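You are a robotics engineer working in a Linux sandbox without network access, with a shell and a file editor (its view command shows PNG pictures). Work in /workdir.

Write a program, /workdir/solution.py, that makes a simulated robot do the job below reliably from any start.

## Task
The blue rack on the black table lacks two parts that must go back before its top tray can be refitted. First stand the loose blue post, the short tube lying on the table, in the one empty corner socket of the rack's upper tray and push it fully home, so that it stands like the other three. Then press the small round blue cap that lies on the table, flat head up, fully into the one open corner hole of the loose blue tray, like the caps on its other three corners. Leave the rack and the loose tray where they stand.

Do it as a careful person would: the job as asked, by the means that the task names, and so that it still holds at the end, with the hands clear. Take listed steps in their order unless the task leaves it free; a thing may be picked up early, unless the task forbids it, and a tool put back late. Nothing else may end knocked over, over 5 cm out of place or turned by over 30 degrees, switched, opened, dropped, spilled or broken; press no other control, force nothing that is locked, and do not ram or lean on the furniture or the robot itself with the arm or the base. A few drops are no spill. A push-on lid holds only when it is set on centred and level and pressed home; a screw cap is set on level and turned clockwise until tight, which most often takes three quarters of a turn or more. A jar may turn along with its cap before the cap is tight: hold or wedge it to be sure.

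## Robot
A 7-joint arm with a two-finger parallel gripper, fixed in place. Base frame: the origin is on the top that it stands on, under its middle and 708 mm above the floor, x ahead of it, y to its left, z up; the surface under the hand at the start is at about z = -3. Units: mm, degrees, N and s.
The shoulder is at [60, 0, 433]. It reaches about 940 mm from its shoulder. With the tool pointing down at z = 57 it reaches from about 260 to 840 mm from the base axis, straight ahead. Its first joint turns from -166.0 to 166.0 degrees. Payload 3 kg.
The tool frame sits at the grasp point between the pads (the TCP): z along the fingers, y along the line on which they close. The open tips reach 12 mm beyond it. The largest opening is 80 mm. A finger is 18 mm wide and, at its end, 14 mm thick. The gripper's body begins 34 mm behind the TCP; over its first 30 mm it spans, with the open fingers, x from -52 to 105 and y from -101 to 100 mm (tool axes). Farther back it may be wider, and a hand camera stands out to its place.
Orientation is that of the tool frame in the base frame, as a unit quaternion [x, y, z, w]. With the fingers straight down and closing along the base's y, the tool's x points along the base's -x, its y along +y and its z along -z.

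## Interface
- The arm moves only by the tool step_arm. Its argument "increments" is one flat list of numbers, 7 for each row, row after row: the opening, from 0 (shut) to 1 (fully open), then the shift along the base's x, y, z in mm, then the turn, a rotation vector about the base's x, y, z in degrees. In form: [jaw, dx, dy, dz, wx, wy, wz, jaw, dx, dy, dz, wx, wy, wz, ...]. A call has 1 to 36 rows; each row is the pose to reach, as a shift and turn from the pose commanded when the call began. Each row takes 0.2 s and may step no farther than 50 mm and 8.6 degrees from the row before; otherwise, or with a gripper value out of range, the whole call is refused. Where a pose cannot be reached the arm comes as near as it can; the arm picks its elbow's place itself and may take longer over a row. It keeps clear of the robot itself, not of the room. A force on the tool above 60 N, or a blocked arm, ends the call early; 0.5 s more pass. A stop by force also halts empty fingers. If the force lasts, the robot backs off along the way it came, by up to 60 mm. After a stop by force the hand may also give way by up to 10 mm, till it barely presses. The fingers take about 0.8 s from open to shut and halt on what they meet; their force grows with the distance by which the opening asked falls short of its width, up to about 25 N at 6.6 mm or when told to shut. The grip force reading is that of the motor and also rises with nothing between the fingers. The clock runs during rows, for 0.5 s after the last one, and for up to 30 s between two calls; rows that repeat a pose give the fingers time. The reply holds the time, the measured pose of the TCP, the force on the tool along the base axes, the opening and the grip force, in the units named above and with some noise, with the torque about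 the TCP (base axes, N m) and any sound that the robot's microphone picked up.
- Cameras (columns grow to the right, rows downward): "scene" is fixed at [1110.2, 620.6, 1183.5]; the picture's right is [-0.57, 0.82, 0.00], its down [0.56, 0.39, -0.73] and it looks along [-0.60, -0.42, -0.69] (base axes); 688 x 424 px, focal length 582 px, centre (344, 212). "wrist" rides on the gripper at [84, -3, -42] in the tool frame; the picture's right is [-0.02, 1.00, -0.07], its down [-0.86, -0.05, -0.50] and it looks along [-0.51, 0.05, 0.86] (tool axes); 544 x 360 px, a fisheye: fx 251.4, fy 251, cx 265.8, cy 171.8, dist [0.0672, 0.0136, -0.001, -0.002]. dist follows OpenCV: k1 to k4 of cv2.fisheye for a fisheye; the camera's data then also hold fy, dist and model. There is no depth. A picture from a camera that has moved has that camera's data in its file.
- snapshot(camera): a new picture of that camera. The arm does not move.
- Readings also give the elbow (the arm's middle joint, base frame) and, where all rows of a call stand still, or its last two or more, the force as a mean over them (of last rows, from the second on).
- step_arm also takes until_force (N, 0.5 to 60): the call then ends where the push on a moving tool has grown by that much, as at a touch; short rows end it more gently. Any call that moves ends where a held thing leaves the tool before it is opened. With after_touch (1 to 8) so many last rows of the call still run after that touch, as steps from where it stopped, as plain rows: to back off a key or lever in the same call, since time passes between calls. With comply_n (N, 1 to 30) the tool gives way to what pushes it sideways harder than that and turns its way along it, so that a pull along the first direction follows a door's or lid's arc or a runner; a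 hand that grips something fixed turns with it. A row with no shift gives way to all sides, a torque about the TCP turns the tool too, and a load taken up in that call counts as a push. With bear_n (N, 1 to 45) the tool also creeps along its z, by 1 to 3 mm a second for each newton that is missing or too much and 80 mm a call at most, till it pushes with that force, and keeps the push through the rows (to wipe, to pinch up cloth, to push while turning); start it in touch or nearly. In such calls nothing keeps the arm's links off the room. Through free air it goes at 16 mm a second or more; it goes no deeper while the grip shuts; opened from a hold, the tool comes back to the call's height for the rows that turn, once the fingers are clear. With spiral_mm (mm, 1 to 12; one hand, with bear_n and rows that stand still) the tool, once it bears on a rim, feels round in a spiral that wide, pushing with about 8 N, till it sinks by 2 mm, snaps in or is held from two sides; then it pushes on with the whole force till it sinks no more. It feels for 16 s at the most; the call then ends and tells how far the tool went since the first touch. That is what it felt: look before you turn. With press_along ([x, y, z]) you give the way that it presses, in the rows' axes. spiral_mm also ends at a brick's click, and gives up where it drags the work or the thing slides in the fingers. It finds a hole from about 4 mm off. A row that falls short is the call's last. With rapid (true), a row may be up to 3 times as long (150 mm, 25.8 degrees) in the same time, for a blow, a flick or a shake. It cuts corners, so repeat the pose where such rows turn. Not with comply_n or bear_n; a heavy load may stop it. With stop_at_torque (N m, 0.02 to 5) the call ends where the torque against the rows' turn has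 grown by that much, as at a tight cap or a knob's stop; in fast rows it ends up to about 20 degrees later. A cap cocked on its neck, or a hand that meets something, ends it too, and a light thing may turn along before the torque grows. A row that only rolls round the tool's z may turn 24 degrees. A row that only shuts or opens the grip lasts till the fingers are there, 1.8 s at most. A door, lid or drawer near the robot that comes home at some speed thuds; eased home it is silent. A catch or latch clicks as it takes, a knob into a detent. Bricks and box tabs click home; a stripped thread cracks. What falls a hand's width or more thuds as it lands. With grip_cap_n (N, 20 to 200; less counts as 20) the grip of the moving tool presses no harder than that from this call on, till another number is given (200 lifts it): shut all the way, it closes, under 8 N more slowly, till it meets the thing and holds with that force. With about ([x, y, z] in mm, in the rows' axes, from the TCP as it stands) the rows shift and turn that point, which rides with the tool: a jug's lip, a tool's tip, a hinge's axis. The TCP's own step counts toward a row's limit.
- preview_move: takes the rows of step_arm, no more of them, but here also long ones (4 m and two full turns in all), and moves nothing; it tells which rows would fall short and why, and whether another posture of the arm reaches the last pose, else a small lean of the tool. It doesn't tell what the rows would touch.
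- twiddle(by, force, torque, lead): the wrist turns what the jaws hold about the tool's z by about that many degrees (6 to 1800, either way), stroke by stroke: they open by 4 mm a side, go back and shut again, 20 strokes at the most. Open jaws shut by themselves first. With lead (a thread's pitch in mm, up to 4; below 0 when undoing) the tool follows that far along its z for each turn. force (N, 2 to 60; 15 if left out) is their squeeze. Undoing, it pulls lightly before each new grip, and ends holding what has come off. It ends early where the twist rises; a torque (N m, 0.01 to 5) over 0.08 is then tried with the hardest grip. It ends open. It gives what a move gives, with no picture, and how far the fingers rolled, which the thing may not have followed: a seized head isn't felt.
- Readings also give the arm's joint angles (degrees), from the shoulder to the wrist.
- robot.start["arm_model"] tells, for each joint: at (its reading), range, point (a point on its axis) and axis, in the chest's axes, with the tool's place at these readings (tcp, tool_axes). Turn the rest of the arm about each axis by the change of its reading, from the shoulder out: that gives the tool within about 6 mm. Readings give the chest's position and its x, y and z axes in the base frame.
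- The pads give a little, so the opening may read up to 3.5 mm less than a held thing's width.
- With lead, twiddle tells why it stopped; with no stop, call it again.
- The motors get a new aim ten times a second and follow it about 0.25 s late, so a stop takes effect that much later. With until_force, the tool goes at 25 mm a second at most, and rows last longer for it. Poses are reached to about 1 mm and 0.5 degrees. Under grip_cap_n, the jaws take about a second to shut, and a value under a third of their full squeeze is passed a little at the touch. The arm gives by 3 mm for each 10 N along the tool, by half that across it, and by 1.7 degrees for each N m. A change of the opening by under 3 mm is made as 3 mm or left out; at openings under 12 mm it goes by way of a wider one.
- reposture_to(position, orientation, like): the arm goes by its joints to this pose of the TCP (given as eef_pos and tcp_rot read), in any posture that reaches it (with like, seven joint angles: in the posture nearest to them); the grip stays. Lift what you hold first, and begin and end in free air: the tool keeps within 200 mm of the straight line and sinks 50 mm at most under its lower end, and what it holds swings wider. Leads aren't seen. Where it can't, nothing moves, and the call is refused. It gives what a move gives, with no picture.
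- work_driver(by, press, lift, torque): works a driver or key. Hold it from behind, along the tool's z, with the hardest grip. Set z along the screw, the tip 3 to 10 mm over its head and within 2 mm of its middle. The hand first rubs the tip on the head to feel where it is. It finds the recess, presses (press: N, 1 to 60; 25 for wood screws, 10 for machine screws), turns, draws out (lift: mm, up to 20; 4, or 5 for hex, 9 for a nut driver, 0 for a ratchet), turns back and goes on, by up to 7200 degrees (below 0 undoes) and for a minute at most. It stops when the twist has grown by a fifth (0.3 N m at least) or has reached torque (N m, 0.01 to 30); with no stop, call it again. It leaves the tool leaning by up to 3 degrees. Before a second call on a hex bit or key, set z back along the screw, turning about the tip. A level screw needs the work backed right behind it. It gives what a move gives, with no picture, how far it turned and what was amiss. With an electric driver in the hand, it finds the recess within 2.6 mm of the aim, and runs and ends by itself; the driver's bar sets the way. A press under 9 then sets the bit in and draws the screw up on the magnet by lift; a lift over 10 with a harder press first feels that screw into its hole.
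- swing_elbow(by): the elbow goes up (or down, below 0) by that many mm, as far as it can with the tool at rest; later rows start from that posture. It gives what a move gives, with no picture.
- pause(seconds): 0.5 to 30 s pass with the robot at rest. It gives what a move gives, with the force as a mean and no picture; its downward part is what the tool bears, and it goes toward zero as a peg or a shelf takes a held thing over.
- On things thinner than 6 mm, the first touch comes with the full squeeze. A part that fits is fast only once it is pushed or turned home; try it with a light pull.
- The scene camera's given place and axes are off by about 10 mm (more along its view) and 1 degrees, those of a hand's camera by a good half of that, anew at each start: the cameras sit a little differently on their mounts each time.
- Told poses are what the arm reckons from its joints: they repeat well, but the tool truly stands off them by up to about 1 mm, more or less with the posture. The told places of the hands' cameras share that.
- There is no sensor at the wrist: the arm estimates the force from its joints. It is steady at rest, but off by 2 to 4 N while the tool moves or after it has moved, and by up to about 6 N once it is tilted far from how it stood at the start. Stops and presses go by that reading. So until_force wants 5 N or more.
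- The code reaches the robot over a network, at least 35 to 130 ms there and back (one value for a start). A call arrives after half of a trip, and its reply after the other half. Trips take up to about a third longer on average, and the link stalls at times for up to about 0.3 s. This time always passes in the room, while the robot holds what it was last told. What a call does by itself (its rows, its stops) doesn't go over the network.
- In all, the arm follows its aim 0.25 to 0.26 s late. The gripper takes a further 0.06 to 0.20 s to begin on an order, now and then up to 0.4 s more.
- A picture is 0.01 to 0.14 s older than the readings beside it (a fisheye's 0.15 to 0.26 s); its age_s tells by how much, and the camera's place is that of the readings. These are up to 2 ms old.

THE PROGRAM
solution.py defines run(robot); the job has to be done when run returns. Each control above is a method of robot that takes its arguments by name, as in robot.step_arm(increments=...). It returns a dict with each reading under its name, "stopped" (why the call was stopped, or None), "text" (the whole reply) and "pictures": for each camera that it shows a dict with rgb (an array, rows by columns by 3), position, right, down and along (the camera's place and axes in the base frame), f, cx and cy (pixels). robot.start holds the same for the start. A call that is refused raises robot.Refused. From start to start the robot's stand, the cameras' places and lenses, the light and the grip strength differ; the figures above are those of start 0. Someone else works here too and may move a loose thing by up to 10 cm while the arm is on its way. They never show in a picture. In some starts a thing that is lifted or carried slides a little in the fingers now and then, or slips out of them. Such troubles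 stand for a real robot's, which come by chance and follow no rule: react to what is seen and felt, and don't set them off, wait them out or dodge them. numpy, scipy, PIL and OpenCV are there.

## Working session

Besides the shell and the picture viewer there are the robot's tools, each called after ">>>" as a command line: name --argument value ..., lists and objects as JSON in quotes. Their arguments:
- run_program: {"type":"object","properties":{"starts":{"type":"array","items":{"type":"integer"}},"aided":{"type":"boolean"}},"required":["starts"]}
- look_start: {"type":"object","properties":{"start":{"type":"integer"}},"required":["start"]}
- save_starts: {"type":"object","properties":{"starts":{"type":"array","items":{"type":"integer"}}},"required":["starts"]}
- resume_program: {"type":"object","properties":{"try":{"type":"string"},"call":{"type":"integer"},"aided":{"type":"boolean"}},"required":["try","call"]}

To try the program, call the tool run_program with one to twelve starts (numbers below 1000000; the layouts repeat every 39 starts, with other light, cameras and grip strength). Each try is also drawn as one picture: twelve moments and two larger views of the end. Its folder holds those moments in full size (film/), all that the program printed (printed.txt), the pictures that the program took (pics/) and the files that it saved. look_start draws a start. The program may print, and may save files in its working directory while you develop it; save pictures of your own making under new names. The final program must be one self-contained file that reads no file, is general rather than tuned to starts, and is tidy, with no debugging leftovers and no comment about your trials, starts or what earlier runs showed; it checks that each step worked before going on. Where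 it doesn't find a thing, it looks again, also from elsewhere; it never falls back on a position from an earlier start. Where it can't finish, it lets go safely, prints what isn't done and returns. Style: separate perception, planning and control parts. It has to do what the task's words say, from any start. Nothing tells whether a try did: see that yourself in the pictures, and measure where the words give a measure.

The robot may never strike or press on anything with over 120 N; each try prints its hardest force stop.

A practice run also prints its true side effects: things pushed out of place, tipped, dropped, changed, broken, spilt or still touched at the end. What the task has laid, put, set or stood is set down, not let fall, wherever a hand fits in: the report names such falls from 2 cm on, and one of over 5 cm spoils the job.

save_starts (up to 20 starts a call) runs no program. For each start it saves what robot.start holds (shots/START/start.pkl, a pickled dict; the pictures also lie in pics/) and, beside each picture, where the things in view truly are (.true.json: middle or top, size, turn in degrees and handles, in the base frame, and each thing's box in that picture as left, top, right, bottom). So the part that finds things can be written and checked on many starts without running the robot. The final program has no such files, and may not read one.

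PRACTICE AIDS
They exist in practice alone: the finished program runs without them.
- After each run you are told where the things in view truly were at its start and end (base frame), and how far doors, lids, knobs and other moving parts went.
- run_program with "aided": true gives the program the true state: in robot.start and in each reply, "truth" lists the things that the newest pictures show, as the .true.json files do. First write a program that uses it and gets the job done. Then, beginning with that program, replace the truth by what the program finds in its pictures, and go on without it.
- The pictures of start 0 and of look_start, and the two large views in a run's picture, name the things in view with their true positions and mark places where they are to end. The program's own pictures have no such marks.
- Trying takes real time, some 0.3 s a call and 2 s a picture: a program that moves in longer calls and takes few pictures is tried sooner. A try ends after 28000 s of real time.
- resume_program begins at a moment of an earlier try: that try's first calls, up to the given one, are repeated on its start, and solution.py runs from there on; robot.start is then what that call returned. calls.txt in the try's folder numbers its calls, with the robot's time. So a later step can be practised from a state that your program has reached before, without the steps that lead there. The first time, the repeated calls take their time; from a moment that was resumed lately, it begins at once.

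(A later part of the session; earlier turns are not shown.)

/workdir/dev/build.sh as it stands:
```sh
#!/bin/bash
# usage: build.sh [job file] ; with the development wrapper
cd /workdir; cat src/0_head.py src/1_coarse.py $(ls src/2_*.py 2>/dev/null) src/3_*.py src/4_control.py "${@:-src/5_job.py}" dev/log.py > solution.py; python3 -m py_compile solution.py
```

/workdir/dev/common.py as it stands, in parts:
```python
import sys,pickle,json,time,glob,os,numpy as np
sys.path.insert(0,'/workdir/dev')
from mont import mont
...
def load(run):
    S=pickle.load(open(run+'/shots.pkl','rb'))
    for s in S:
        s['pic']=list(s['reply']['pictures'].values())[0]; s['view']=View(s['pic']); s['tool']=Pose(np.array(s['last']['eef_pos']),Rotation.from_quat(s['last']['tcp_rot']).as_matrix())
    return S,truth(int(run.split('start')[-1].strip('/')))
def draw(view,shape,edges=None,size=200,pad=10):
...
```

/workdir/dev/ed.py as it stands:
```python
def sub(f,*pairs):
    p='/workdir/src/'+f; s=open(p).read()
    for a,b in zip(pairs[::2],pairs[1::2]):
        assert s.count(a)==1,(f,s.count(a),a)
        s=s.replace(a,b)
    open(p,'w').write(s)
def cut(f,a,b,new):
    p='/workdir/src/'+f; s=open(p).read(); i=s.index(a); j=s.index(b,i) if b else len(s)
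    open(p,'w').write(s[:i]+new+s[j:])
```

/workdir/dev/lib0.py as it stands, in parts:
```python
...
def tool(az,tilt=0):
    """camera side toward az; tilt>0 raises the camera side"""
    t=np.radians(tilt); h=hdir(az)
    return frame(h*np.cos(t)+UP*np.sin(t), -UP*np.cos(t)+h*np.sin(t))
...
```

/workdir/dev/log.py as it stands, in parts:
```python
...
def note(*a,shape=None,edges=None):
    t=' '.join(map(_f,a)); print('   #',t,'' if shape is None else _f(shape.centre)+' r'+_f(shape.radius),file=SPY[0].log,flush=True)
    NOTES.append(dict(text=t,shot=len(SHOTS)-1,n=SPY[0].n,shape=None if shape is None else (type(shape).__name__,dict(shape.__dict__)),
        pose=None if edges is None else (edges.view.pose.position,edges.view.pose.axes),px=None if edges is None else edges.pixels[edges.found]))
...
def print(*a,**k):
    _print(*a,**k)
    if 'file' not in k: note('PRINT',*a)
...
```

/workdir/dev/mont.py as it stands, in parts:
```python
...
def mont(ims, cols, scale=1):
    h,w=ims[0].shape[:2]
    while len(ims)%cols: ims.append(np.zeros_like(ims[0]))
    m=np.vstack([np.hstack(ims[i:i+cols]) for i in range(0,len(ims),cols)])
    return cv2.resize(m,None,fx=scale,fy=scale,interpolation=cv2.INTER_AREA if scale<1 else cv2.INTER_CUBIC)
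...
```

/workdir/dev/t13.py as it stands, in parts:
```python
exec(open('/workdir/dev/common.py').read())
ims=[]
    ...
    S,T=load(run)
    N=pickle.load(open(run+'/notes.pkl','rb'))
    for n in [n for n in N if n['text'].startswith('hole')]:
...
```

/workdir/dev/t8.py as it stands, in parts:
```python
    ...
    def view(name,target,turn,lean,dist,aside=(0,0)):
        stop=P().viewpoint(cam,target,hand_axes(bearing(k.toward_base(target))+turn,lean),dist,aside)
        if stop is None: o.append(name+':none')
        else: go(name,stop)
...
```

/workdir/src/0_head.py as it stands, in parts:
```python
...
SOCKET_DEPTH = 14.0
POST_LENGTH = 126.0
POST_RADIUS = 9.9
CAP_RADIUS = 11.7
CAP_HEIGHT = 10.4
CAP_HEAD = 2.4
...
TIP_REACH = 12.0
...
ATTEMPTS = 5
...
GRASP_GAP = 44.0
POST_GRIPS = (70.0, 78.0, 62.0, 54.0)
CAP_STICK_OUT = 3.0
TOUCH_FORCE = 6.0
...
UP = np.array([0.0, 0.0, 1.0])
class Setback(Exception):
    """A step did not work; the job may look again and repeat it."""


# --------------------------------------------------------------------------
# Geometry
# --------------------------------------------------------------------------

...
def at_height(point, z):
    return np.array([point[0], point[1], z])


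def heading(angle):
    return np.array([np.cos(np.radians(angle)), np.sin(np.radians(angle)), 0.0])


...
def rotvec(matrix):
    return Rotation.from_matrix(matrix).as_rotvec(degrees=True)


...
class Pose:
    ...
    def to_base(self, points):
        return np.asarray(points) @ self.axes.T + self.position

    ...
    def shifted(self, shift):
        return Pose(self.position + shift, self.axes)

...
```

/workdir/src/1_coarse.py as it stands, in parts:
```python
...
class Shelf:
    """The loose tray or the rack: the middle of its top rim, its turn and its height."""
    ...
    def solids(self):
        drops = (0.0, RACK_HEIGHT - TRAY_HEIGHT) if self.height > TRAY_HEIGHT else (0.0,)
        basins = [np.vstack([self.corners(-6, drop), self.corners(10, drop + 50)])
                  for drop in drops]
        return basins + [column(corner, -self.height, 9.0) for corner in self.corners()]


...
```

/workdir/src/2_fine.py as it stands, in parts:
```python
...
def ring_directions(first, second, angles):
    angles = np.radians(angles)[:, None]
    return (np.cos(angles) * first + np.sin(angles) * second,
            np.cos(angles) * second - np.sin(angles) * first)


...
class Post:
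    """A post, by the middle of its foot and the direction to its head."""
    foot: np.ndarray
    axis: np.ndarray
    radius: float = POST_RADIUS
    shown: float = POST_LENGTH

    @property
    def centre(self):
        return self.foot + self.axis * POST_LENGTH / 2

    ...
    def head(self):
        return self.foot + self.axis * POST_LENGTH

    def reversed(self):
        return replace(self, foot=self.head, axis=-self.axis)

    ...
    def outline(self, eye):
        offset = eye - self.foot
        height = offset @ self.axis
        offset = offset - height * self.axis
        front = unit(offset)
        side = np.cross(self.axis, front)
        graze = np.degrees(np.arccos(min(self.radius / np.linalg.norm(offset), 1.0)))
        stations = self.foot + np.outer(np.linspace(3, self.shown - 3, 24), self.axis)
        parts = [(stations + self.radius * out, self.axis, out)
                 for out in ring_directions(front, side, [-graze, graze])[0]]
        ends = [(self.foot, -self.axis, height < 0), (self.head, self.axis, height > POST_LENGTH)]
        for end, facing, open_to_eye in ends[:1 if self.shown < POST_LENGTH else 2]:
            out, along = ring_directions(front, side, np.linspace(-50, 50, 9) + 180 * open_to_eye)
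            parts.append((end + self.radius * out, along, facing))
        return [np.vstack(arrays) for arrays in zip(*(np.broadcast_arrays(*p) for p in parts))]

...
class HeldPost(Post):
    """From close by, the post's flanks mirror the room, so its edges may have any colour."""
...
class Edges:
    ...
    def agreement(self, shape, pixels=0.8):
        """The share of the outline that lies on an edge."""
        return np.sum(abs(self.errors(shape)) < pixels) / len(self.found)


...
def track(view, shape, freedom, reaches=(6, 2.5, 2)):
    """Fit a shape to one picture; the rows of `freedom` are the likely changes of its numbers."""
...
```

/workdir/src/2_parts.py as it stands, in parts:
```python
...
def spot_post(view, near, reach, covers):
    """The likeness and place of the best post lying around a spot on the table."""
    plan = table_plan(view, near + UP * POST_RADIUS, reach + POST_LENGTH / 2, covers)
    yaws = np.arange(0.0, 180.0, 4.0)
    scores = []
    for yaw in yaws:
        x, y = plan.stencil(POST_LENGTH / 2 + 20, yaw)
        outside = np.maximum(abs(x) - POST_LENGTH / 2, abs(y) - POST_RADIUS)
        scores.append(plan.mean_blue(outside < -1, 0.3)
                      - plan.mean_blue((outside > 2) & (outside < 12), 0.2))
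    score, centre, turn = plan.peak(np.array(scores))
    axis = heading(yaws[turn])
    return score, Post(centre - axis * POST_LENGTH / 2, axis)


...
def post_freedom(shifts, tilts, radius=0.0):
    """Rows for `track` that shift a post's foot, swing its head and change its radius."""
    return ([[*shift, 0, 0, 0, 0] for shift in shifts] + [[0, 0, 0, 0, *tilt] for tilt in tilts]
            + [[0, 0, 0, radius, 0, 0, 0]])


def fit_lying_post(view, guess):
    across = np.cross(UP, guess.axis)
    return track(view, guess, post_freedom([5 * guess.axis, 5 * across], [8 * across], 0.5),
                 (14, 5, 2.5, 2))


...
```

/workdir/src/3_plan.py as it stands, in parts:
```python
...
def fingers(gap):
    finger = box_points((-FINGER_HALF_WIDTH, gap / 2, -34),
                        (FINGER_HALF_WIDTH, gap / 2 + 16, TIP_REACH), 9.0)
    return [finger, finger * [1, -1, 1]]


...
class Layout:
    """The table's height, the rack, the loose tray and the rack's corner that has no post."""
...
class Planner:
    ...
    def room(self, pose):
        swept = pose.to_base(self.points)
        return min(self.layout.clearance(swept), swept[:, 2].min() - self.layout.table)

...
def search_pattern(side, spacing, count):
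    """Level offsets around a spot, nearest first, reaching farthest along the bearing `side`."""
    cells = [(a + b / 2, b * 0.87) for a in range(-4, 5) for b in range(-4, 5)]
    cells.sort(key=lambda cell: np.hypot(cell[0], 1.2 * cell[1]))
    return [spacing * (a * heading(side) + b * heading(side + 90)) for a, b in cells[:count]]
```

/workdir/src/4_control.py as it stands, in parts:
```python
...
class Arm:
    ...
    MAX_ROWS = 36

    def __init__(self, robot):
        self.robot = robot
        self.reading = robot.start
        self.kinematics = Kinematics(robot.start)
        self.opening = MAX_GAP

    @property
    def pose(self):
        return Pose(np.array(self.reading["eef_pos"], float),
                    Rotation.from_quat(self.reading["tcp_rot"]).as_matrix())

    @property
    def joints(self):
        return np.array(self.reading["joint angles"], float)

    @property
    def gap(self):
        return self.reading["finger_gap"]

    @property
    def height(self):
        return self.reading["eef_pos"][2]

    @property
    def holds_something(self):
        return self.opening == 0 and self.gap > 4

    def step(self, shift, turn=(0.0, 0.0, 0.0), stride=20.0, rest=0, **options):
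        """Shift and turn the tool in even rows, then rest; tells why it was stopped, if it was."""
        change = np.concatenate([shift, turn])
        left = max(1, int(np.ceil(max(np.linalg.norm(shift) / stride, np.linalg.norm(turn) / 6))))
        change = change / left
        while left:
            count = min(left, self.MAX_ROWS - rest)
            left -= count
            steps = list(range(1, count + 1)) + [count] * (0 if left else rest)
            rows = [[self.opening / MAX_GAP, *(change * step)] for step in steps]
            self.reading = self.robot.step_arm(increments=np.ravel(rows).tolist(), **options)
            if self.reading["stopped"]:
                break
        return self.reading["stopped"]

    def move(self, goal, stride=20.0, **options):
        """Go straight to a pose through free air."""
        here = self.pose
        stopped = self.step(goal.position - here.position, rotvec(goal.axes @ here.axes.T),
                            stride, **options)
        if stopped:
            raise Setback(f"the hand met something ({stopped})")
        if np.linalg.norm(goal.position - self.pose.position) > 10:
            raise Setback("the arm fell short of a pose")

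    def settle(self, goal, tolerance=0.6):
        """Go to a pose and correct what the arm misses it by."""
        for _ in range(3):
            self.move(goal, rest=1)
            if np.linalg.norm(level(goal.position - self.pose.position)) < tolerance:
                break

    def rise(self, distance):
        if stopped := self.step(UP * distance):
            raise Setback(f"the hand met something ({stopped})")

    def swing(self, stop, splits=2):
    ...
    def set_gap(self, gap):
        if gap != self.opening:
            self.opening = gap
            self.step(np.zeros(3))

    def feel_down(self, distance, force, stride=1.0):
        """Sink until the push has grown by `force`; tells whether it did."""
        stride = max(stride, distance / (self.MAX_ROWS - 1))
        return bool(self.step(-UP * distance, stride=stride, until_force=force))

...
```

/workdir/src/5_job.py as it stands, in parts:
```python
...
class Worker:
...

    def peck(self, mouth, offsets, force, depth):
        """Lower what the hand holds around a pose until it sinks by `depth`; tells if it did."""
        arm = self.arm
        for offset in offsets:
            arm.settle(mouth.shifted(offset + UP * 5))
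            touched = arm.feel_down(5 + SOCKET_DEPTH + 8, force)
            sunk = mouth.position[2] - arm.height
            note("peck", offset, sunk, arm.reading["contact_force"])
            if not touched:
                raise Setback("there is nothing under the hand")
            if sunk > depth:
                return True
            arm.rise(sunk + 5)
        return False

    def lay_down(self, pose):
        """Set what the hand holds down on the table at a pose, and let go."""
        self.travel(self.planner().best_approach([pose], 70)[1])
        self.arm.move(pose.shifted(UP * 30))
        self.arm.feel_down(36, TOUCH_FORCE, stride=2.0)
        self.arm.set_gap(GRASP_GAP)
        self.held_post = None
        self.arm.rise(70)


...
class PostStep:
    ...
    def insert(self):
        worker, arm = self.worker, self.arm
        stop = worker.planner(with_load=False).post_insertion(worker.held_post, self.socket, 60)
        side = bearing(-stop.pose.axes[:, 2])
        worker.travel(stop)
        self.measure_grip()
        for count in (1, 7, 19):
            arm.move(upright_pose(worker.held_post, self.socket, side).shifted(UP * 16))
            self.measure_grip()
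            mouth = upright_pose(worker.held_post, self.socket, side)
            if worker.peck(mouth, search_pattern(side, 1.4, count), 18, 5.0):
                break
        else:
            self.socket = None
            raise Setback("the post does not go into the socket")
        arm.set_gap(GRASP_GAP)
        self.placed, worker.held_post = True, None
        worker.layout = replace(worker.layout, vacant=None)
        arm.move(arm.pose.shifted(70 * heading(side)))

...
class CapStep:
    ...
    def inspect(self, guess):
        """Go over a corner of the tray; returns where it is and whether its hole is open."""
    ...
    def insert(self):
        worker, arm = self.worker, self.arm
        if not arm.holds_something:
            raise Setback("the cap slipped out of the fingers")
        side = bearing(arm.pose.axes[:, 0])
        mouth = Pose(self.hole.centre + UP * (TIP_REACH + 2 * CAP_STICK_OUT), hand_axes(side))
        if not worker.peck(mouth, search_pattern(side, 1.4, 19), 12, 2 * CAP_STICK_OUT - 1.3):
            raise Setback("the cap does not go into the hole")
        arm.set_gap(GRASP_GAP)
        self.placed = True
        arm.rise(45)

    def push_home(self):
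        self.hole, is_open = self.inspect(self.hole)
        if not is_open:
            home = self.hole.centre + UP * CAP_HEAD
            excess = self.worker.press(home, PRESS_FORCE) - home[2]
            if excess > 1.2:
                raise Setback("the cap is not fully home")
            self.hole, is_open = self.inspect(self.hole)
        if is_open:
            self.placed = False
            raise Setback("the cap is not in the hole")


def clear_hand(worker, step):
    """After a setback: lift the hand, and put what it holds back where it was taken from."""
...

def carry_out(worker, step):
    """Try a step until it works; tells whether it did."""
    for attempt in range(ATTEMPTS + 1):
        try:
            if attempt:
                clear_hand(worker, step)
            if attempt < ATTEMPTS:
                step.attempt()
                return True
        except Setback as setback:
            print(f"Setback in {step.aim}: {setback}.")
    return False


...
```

View /workdir/pics/v.png

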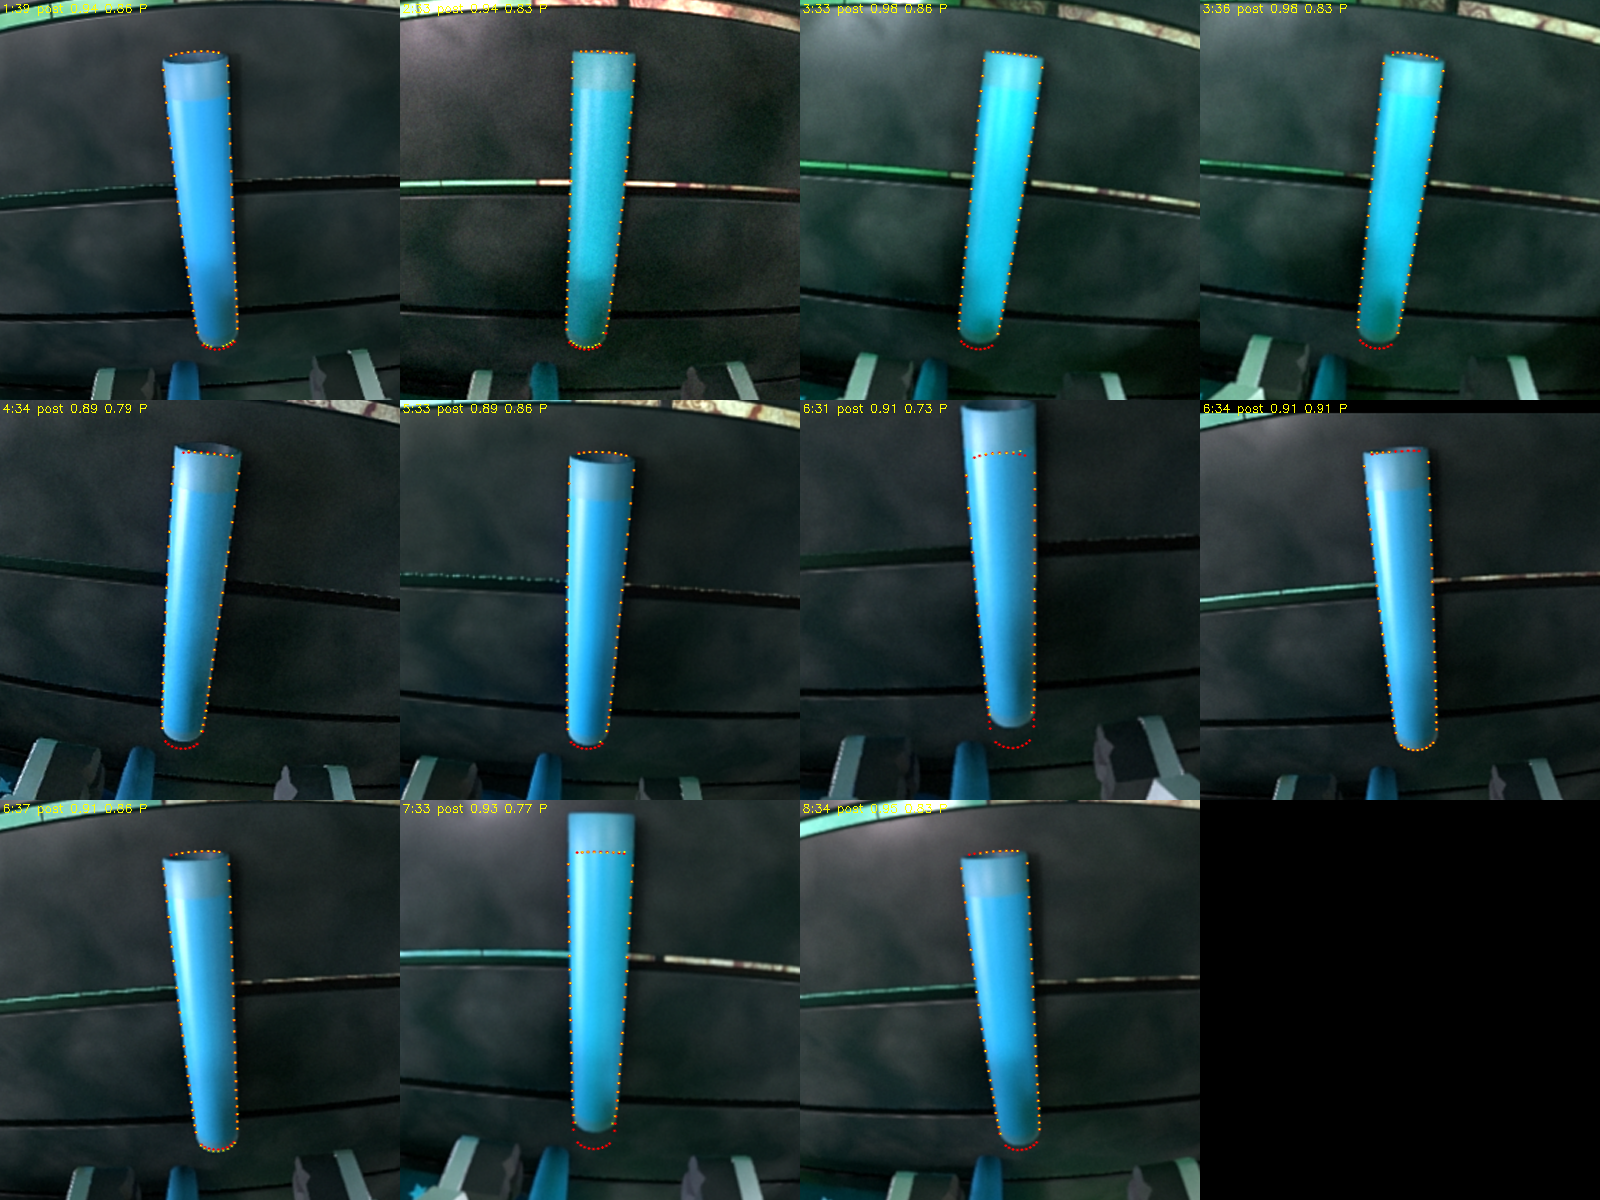

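```bash
cd /workdir && cat > /tmp/e.py <<'E'
import sys; sys.path.insert(0,'/workdir/dev')
from ed import *
sub('2_fine.py','''        ends = [(self.foot, -self.axis, height < 0), (self.head, self.axis, height > POST_LENGTH)]
        for end, facing, open_to_eye in ends[:1 if self.shown < POST_LENGTH else 2]:
            out, along = ring_directions(front, side, np.linspace(-50, 50, 9) + 180 * open_to_eye)
            parts.append((end + self.radius * out, along, facing))
''','''        rings = [(self.foot, -self.axis, height < 0),
                 (self.foot + POST_BAND * self.axis, -self.axis, False),
                 (self.head, self.axis, height > POST_LENGTH)]
        for middle, facing, open_to_eye in rings[:2 if self.shown < POST_LENGTH else 3]:
            out, along = ring_directions(front, side, np.linspace(-50, 50, 9) + 180 * open_to_eye)
            parts.append((middle + self.radius * out, along, facing))
''','''"""A post, by the middle of its foot and the direction to its head."""''','''"""A post, by the middle of its foot and the direction to its head. Its ends have matt bands."""''')
sub('0_head.py','POST_RADIUS = 9.9\n','POST_RADIUS = 9.9\nPOST_BAND = 14.0\n')
sub('2_parts.py','''    axis = heading(yaws[turn])
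    return score, Post(centre - axis * POST_LENGTH / 2, axis)
''','''    axis, sight = heading(yaws[turn]), centre - view.eye
    parallax = POST_RADIUS * np.clip(sight @ axis, -POST_LENGTH / 2, POST_LENGTH / 2) / -sight[2]
    return score, Post(centre - axis * (POST_LENGTH / 2 + parallax), axis)
''')
cut('2_parts.py','def fit_lying_post',None,'''def best_post_fit(view, guess, freedom, trials):
    """The best of several fits, each begun with its own slide along the post and its own reaches."""
    fits = [track(view, replace(guess, foot=guess.foot + slide * guess.axis), freedom, reaches)
            for slide, reaches in trials]
    return max(fits, key=lambda fit: fit[1].agreement(fit[0], 1.2)
               - np.linalg.norm(fit[0].foot - guess.foot) / 300)


def fit_lying_post(view, guess):
    if (view.eye - guess.centre) @ guess.axis > 0:
        guess = guess.reversed()
    across = np.cross(UP, guess.axis)
    freedom = post_freedom([5 * guess.axis, 5 * across], [8 * across], 0.5)
    return best_post_fit(view, guess, freedom, [(slide, (10, 5, 2.5, 2)) for slide in (0, -7, 7)])


def fit_held_post(view, guess, tool):
    """The fingers let a post slide and swing only in the plane of their pads."""
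    x, y, z = tool.axes.T
    freedom = post_freedom([8 * x, y, 5 * z], [8 * np.cross(y, guess.axis), y])
    trials = [(0, (3, 2)), (0, (8, 3, 2))] + [(slide, (20, 8, 3, 2)) for slide in range(-15, 16, 5)]
    return best_post_fit(view, guess, freedom, trials)


''')
E
python3 /tmp/e.py; cat > dev/t14.py <<'E'
exec(open('/workdir/dev/common.py').read())
ims=[]; rng=np.random.default_rng(0)
for run in sorted(glob.glob('runs/01[56]*')):
    S,T=load(run); print(run)
    N=pickle.load(open(run+'/notes.pkl','rb'))
    n=[n for n in N if n['text'].startswith('post')][0]
    s=S[n['shot']]; v=s['view']; v.pose=Pose(*n['pose']); W=T['W']; yaw=T['yaw']
    L=Layout(T['table'],Shelf(W.to_base([200,594,238]),yaw-9.3,238),Shelf(W.to_base([0,0,70]),yaw,70),None)
    cov=L.rack.solids()+L.tray.solids()+[s['tool'].to_base(f) for f in fingers(44)]
    l,p=spot_post(v,at_height(T['post'],n['shape'][1]['foot'][2]-9.9),120,cov); q,e=fit_lying_post(v,p); print('  lying',p.centre-T['post'],q.centre-T['post'],e.agreement(q).round(2))
    for n in [n for n in N if n['text'].startswith('held')][1:3]:
        s=S[n['shot']]; v=s['view']; v.pose=Pose(*n['pose']); g=HeldPost(**n['shape'][1]); o=[]
        for d in ([0,0,0],[8,0,2],[-8,0,-3]):
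            q,e=fit_held_post(v,replace(g,foot=g.foot+s['tool'].axes@d),s['tool']); o.append(f"{((q.foot-g.foot)@s['tool'].axes).round(1)} {e.agreement(q,1.5):.2f}")
        print('  held',*o)
    ims.append(draw(v,q,e,260))
cv2.imwrite('pics/v.png',mont(ims,6))
E
python3 dev/t14.py
```

```text
runs/015_start0
  lying [-2.72  3.    0.05] [0.01 0.28 0.05] 0.73
  held [-0.  -0.  -0.1] 0.77 [-0.4  1.4  3.8] 0.85 [-0.  -0.  -0.1] 0.76
  held [-0. -0. -0.] 0.80 [-0.4  1.3  3.7] 0.82 [ 3.1  0.  -0.1] 0.79
runs/015_start18
  lying [ 3.92 -3.14  0.98] [-0.18  0.7   0.98] 0.88
  held [ 3.1 -0.  -0. ] 0.86 [ 0. -0.  0.] 0.85 [ 3.1 -0.  -0. ] 0.86
  held [-0.1  0.   0.3] 0.88 [-0.1  0.1  0.3] 0.88 [-0.1  0.1  0.4] 0.86
runs/015_start21
  lying [ 2.21 -1.37  5.96] [0.07 0.53 5.96] 0.72
  held [0.  0.  0.4] 0.83 [0.  0.  0.4] 0.83 [0.  0.  0.5] 0.85
  held [-0. -0.  0.] 0.86 [ 0.  -0.   0.1] 0.85 [-0. -0.  0.] 0.86
runs/016_start1
  lying [0.18 0.89 0.01] [-0.24 -2.9   0.01] 0.81
  held [-0.  -0.  -0.1] 0.76 [-0.  -0.  -0.1] 0.76 [-0.  -0.  -0.2] 0.76
  held [-0.  0. -0.] 0.80 [-0. -0. -0.] 0.80 [-0.   0.  -0.1] 0.80
runs/016_start2
  lying [ 2.09 -1.79  1.01] [ 2.4  -2.58  1.01] 0.76
  held [-0.  -0.  -0.1] 0.89 [-0.  -0.  -0.1] 0.88 [-0.  -0.  -0.1] 0.89
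  held [0.1 0.1 0.2] 0.88 [0.1 0.1 0.1] 0.86 [0.  0.  0.1] 0.83
runs/016_start3
  lying [ 3.54 -2.2   3.12] [ 2.68 -1.82  3.12] 0.85
  held [ 0. -0.  0.] 0.86 [0.2 0.1 3.6] 0.82 [ 2.7 -0.1 -0.3] 0.89
  held [-0.  -0.  -0.2] 0.86 [14.6 -0.2 -0.7] 0.83 [ 2.7 -0.1 -0.3] 0.88
runs/016_start4
  lying [0.14 0.66 2.99] [ 2.18 -2.73  2.99] 0.84
  held [ 0. -0.  0.] 0.91 [ 3.1 -0.  -0.1] 0.85 [ 0. -0.  0.] 0.91
  held [ 0. -0.  0.] 0.88 [ 3. -0. -0.] 0.80 [ 0. -0. -0.] 0.88
runs/016_start5
  lying [0.3  1.06 2.98] [ 2.78 -2.45  2.98] 0.87
  held [ 3.1 -0.1 -0.2] 0.83 [0. 0. 0.] 0.77 [ 3.1 -0.1 -0.3] 0.82
  held [ 0.   0.  -0.1] 0.83 [ 0.   0.  -0.1] 0.83 [ 0.   0.  -0.1] 0.83
runs/016_start6
  lying [-1.36  3.41 -1.88] [ 0.45  0.12 -1.88] 0.79
  held [ 0. -0.  0.] 0.86 [0. 0. 0.] 0.86 [ 0. -0.  0.] 0.86
  held [3.4 0.  0.2] 0.92 [-0.   0.  -0.1] 0.88 [3.4 0.  0.2] 0.91
runs/016_start7
  lying [-0.37  1.89  0.84] [ 0.82 -0.16  0.84] 0.88
  held [-0.  0. -0.] 0.79 [-0. -0. -0.] 0.79 [-0. -0.  0.] 0.79
  held [ 0. -0.  0.] 0.76 [17.7  0.1 -0.3] 0.79 [0. 0. 0.] 0.76
runs/016_start8
  lying [ 1.6  -2.05  1.97] [ 1.64 -3.02  1.97] 0.85
  held [-0.  0. -0.] 0.86 [-0.  0. -0.] 0.86 [-0.  0. -0.] 0.86
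  held [-0. -0. -0.] 0.79 [ 0. -0. -0.] 0.79 [ 3.9 -0.3 -1.2] 0.76
```

View /workdir/pics/v.png

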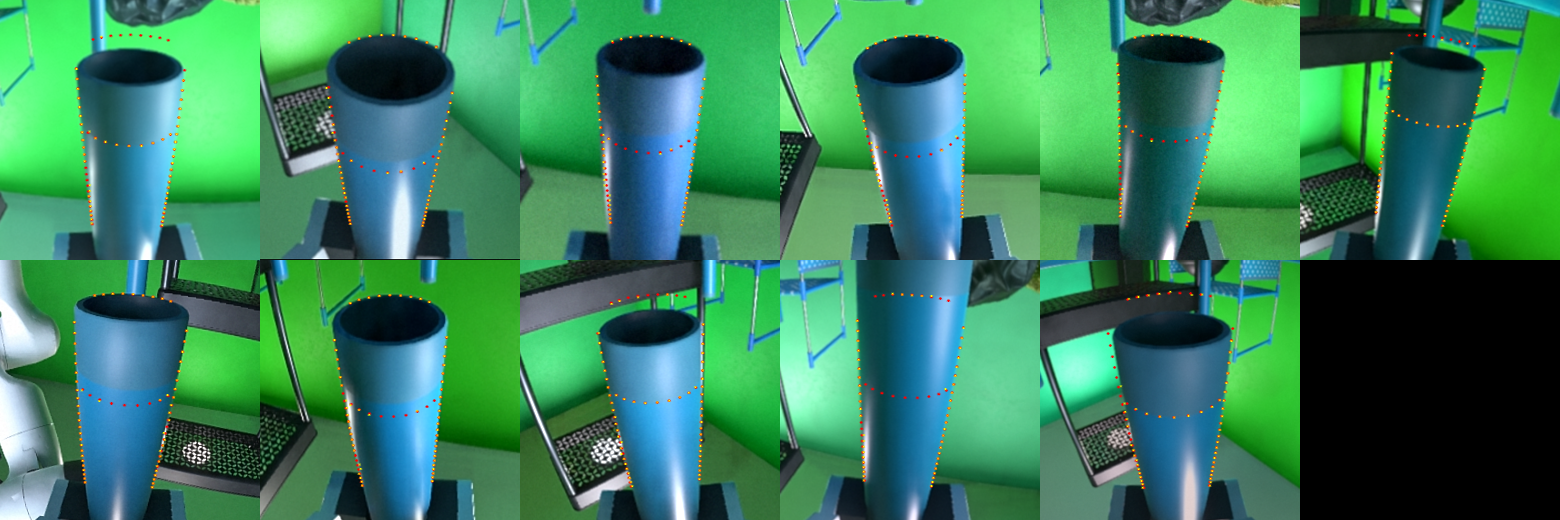

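```bash
cd /workdir && sed -i 's/POST_BAND = 14.0/POST_BAND = 11.0/' src/0_head.py && python3 dev/t14.py
```

```text
runs/015_start0
  lying [-2.72  3.    0.05] [0.02 0.27 0.05] 0.81
  held [-0.  -0.  -0.1] 0.89 [-0.  -0.  -0.1] 0.89 [-0.  -0.  -0.1] 0.89
  held [-0. -0. -0.] 0.89 [-0.  0.  0.] 0.89 [-0. -0. -0.] 0.89
runs/015_start18
  lying [ 3.92 -3.14  0.98] [-0.12  0.63  0.98] 0.99
  held [ 0.  -0.   0.1] 0.95 [ 0.  -0.   0.1] 0.95 [ 0.  -0.   0.1] 0.95
  held [-0.   0.   0.1] 0.97 [-0.   0.   0.1] 0.97 [-0.   0.   0.1] 0.97
runs/015_start21
  lying [ 2.21 -1.37  5.96] [ 0.55 -0.01  5.96] 0.73
  held [0.4 0.1 0.8] 0.88 [0.4 0.1 0.7] 0.86 [0.4 0.1 0.8] 0.88
  held [0.3 0.  0.7] 0.83 [0.3 0.  0.7] 0.83 [0.4 0.1 0.7] 0.86
runs/016_start1
  lying [0.18 0.89 0.01] [-0.27  0.12  0.01] 0.88
  held [0.  0.  0.4] 0.89 [0.1 0.  0.4] 0.89 [ 0.  -0.   0.4] 0.89
  held [0.  0.  0.4] 0.88 [0.  0.  0.4] 0.88 [0.  0.  0.4] 0.88
runs/016_start2
  lying [ 2.09 -1.79  1.01] [ 0.44 -0.17  1.01] 0.8
  held [0. 0. 0.] 0.92 [0. 0. 0.] 0.92 [-0.  0.  0.] 0.92
  held [0. 0. 0.] 0.92 [0. 0. 0.] 0.92 [0. 0. 0.] 0.92
runs/016_start3
  lying [ 3.54 -2.2   3.12] [0.42 0.36 3.12] 0.84
  held [-0.1 -0.1 -0.6] 0.97 [-0.1 -0.1 -0.6] 0.97 [-0.1 -0.1 -0.7] 0.97
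  held [-0.1 -0.1 -0.6] 0.98 [-0.1 -0.1 -0.6] 0.98 [-0.1 -0.1 -0.6] 0.98
runs/016_start4
  lying [0.14 0.66 2.99] [ 0.19 -0.41  2.99] 0.8
  held [-0.  0.  0.] 0.97 [-0.  0.  0.] 0.97 [-0.  0.  0.] 0.97
  held [-0.  0. -0.] 0.97 [-0.  0. -0.] 0.97 [-0.  0. -0.] 0.97
runs/016_start5
  lying [0.3  1.06 2.98] [ 0.39 -0.23  2.98] 0.83
  held [-0. -0. -0.] 0.89 [-0. -0. -0.] 0.89 [-0. -0. -0.] 0.89
  held [ 0. -0. -0.] 0.91 [ 0. -0. -0.] 0.89 [ 0. -0. -0.] 0.91
runs/016_start6
  lying [-1.36  3.41 -1.88] [ 0.46  0.12 -1.88] 0.89
  held [ 0.  -0.   0.2] 0.97 [ 0.  -0.   0.2] 0.97 [ 0.  -0.   0.2] 0.97
  held [ 0.1 -0.   0.5] 0.97 [ 0.1 -0.   0.5] 0.97 [ 0.1 -0.   0.5] 0.97
runs/016_start7
  lying [-0.37  1.89  0.84] [ 0.75 -0.08  0.84] 0.99
  held [-0.1 -0.  -0.1] 0.79 [14.7 -0.  -0.4] 0.82 [-0.1 -0.  -0.1] 0.77
  held [ 0. -0.  0.] 0.79 [14.7  0.1 -0.3] 0.82 [ 0. -0.  0.] 0.79
runs/016_start8
  lying [ 1.6  -2.05  1.97] [-0.39 -0.73  1.97] 0.79
  held [-0.  0.  0.] 0.98 [ 0.  0. -0.] 0.98 [-0.  0.  0.] 0.98
  held [-0. -0. -0.] 0.92 [-0.  -0.  -0.1] 0.92 [-0.  -0.  -0.1] 0.92
```

```bash
cd /workdir && python3 - <<'E'
import pickle
S=pickle.load(open('/workdir/runs/016_start7/shots.pkl','rb'))
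print(S[-1]['last']['text'])
E
cat > /tmp/e.py <<'E'
import sys; sys.path.insert(0,'/workdir/dev')
from ed import *
sub('0_head.py','POST_GRIPS = (70.0, 78.0, 62.0, 54.0)','POST_GRIPS = (64.0, 72.0, 56.0, 48.0)','CAP_STICK_OUT = 3.0','CAP_STICK_OUT = 4.5',
'''look again and repeat it."""
''','''look again and repeat it."""


class Collision(Setback):
    """The arm met something where there should have been free room."""
''')
sub('4_control.py','''    def step(self, shift''','''    @property
    def heard_snap(self):
        return any(line.startswith("heard") and "snap" in line
                   for line in self.reading["text"].splitlines())

    def check_free_run(self):
        stopped = self.reading["stopped"]
        if stopped and "left the tool" in stopped:
            raise Setback("the part slipped out of the fingers")
        if stopped:
            raise Collision(f"the arm met something ({stopped})")

    def step(self, shift''','''        stopped = self.step(goal.position - here.position, rotvec(goal.axes @ here.axes.T),
                            stride, **options)
        if stopped:
            raise Setback(f"the hand met something ({stopped})")
''','''        self.step(goal.position - here.position, rotvec(goal.axes @ here.axes.T), stride, **options)
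        self.check_free_run()
''','''        if stopped := self.step(UP * distance):
            raise Setback(f"the hand met something ({stopped})")
''','''        self.step(UP * distance)
        self.check_free_run()
''','''        if self.reading["stopped"]:
            raise Setback(f"the arm met something ({self.reading['stopped']})")
''','''        self.check_free_run()
''')
cut('5_job.py','    def peck(','    def lay_down','''    def peck(self, mouth, offsets, force, depth):
        """Lower the held part by up to `depth` around a pose until it enters; tells if it did."""
        arm = self.arm
        for offset in offsets:
            arm.settle(mouth.shifted(offset + UP * 4))
            arm.feel_down(arm.height - mouth.position[2] + depth, force)
            sunk = mouth.position[2] - arm.height
            note("peck", offset, sunk, arm.reading["contact_force"], arm.heard_snap)
            if not arm.holds_something:
                raise Setback("the part slipped out of the fingers")
            if arm.heard_snap or sunk > min(depth / 2, 5.0):
                return True
            arm.rise(max(sunk, 0) + 4)
        return False

''')
sub('5_job.py','search_pattern(side, 1.4, count), 18, 5.0)','search_pattern(side, 1.4, count), 18, SOCKET_DEPTH + 8)',
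'(TIP_REACH + 2 * CAP_STICK_OUT)','(TIP_REACH + CAP_STICK_OUT)','search_pattern(side, 1.4, 19), 12, 2 * CAP_STICK_OUT - 1.3)','search_pattern(side, 1.1, 19), 12, CAP_STICK_OUT - 0.7)',
'''        arm.set_gap(GRASP_GAP)
        self.placed = True
''','''        self.hole.centre = at_height(arm.pose.position, self.hole.centre[2])
        arm.set_gap(GRASP_GAP)
        self.placed = True
''','''        self.hole, is_open = self.inspect(self.hole)
        if not''','''        _, is_open = self.inspect(self.hole)
        if not''','''            self.hole, is_open = self.inspect(self.hole)
''','''            _, is_open = self.inspect(self.hole)
''')
cut('5_job.py','def carry_out','def run','''def let_go(arm):
    """Set what the hand still holds down on whatever is under it."""
    if arm.holds_something:
        arm.feel_down(arm.height, 2 * TOUCH_FORCE, stride=4.0)
        arm.set_gap(GRASP_GAP)
        arm.step(-50 * arm.pose.axes[:, 2], until_force=2 * TOUCH_FORCE)


def carry_out(worker, step):
    """Try a step until it works, but not on after a second collision; tells whether it worked."""
    collisions = 0
    for attempt in range(ATTEMPTS + 1):
        try:
            if attempt:
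                clear_hand(worker, step)
            if attempt < ATTEMPTS:
                step.attempt()
                return True
        except Setback as setback:
            print(f"Setback in {step.aim}: {setback}.")
            collisions += isinstance(setback, Collision)
            if collisions == 2:
                break
    let_go(worker.arm)
    return False


''')
E
python3 /tmp/e.py; dev/build.sh
```

```text
time: 118.8
eef_pos: [522.3, -96.9, 320.2]
tcp_rot: [0.355, 0.612, -0.355, 0.611]
contact_force: [-0.4, 3.9, -0.4]
mean force: [-0.38, 3.89, -0.6]
torque: [-0.13, 0.01, 0.04]
finger_gap: 18.0
finger_force: 57.3
joint angles: [88.8, 37.9, -76.7, 149.6, -92.2, 51.2, -194.7]
elbow: [145.0, 206.9, 671.1]
chest position: [0.0, -0.0, 432.9]
chest axes: [[1.0, 0.0, 0.0], [0.0, 1.0, 0.0], [0.0, 0.0, 1.0]]
```

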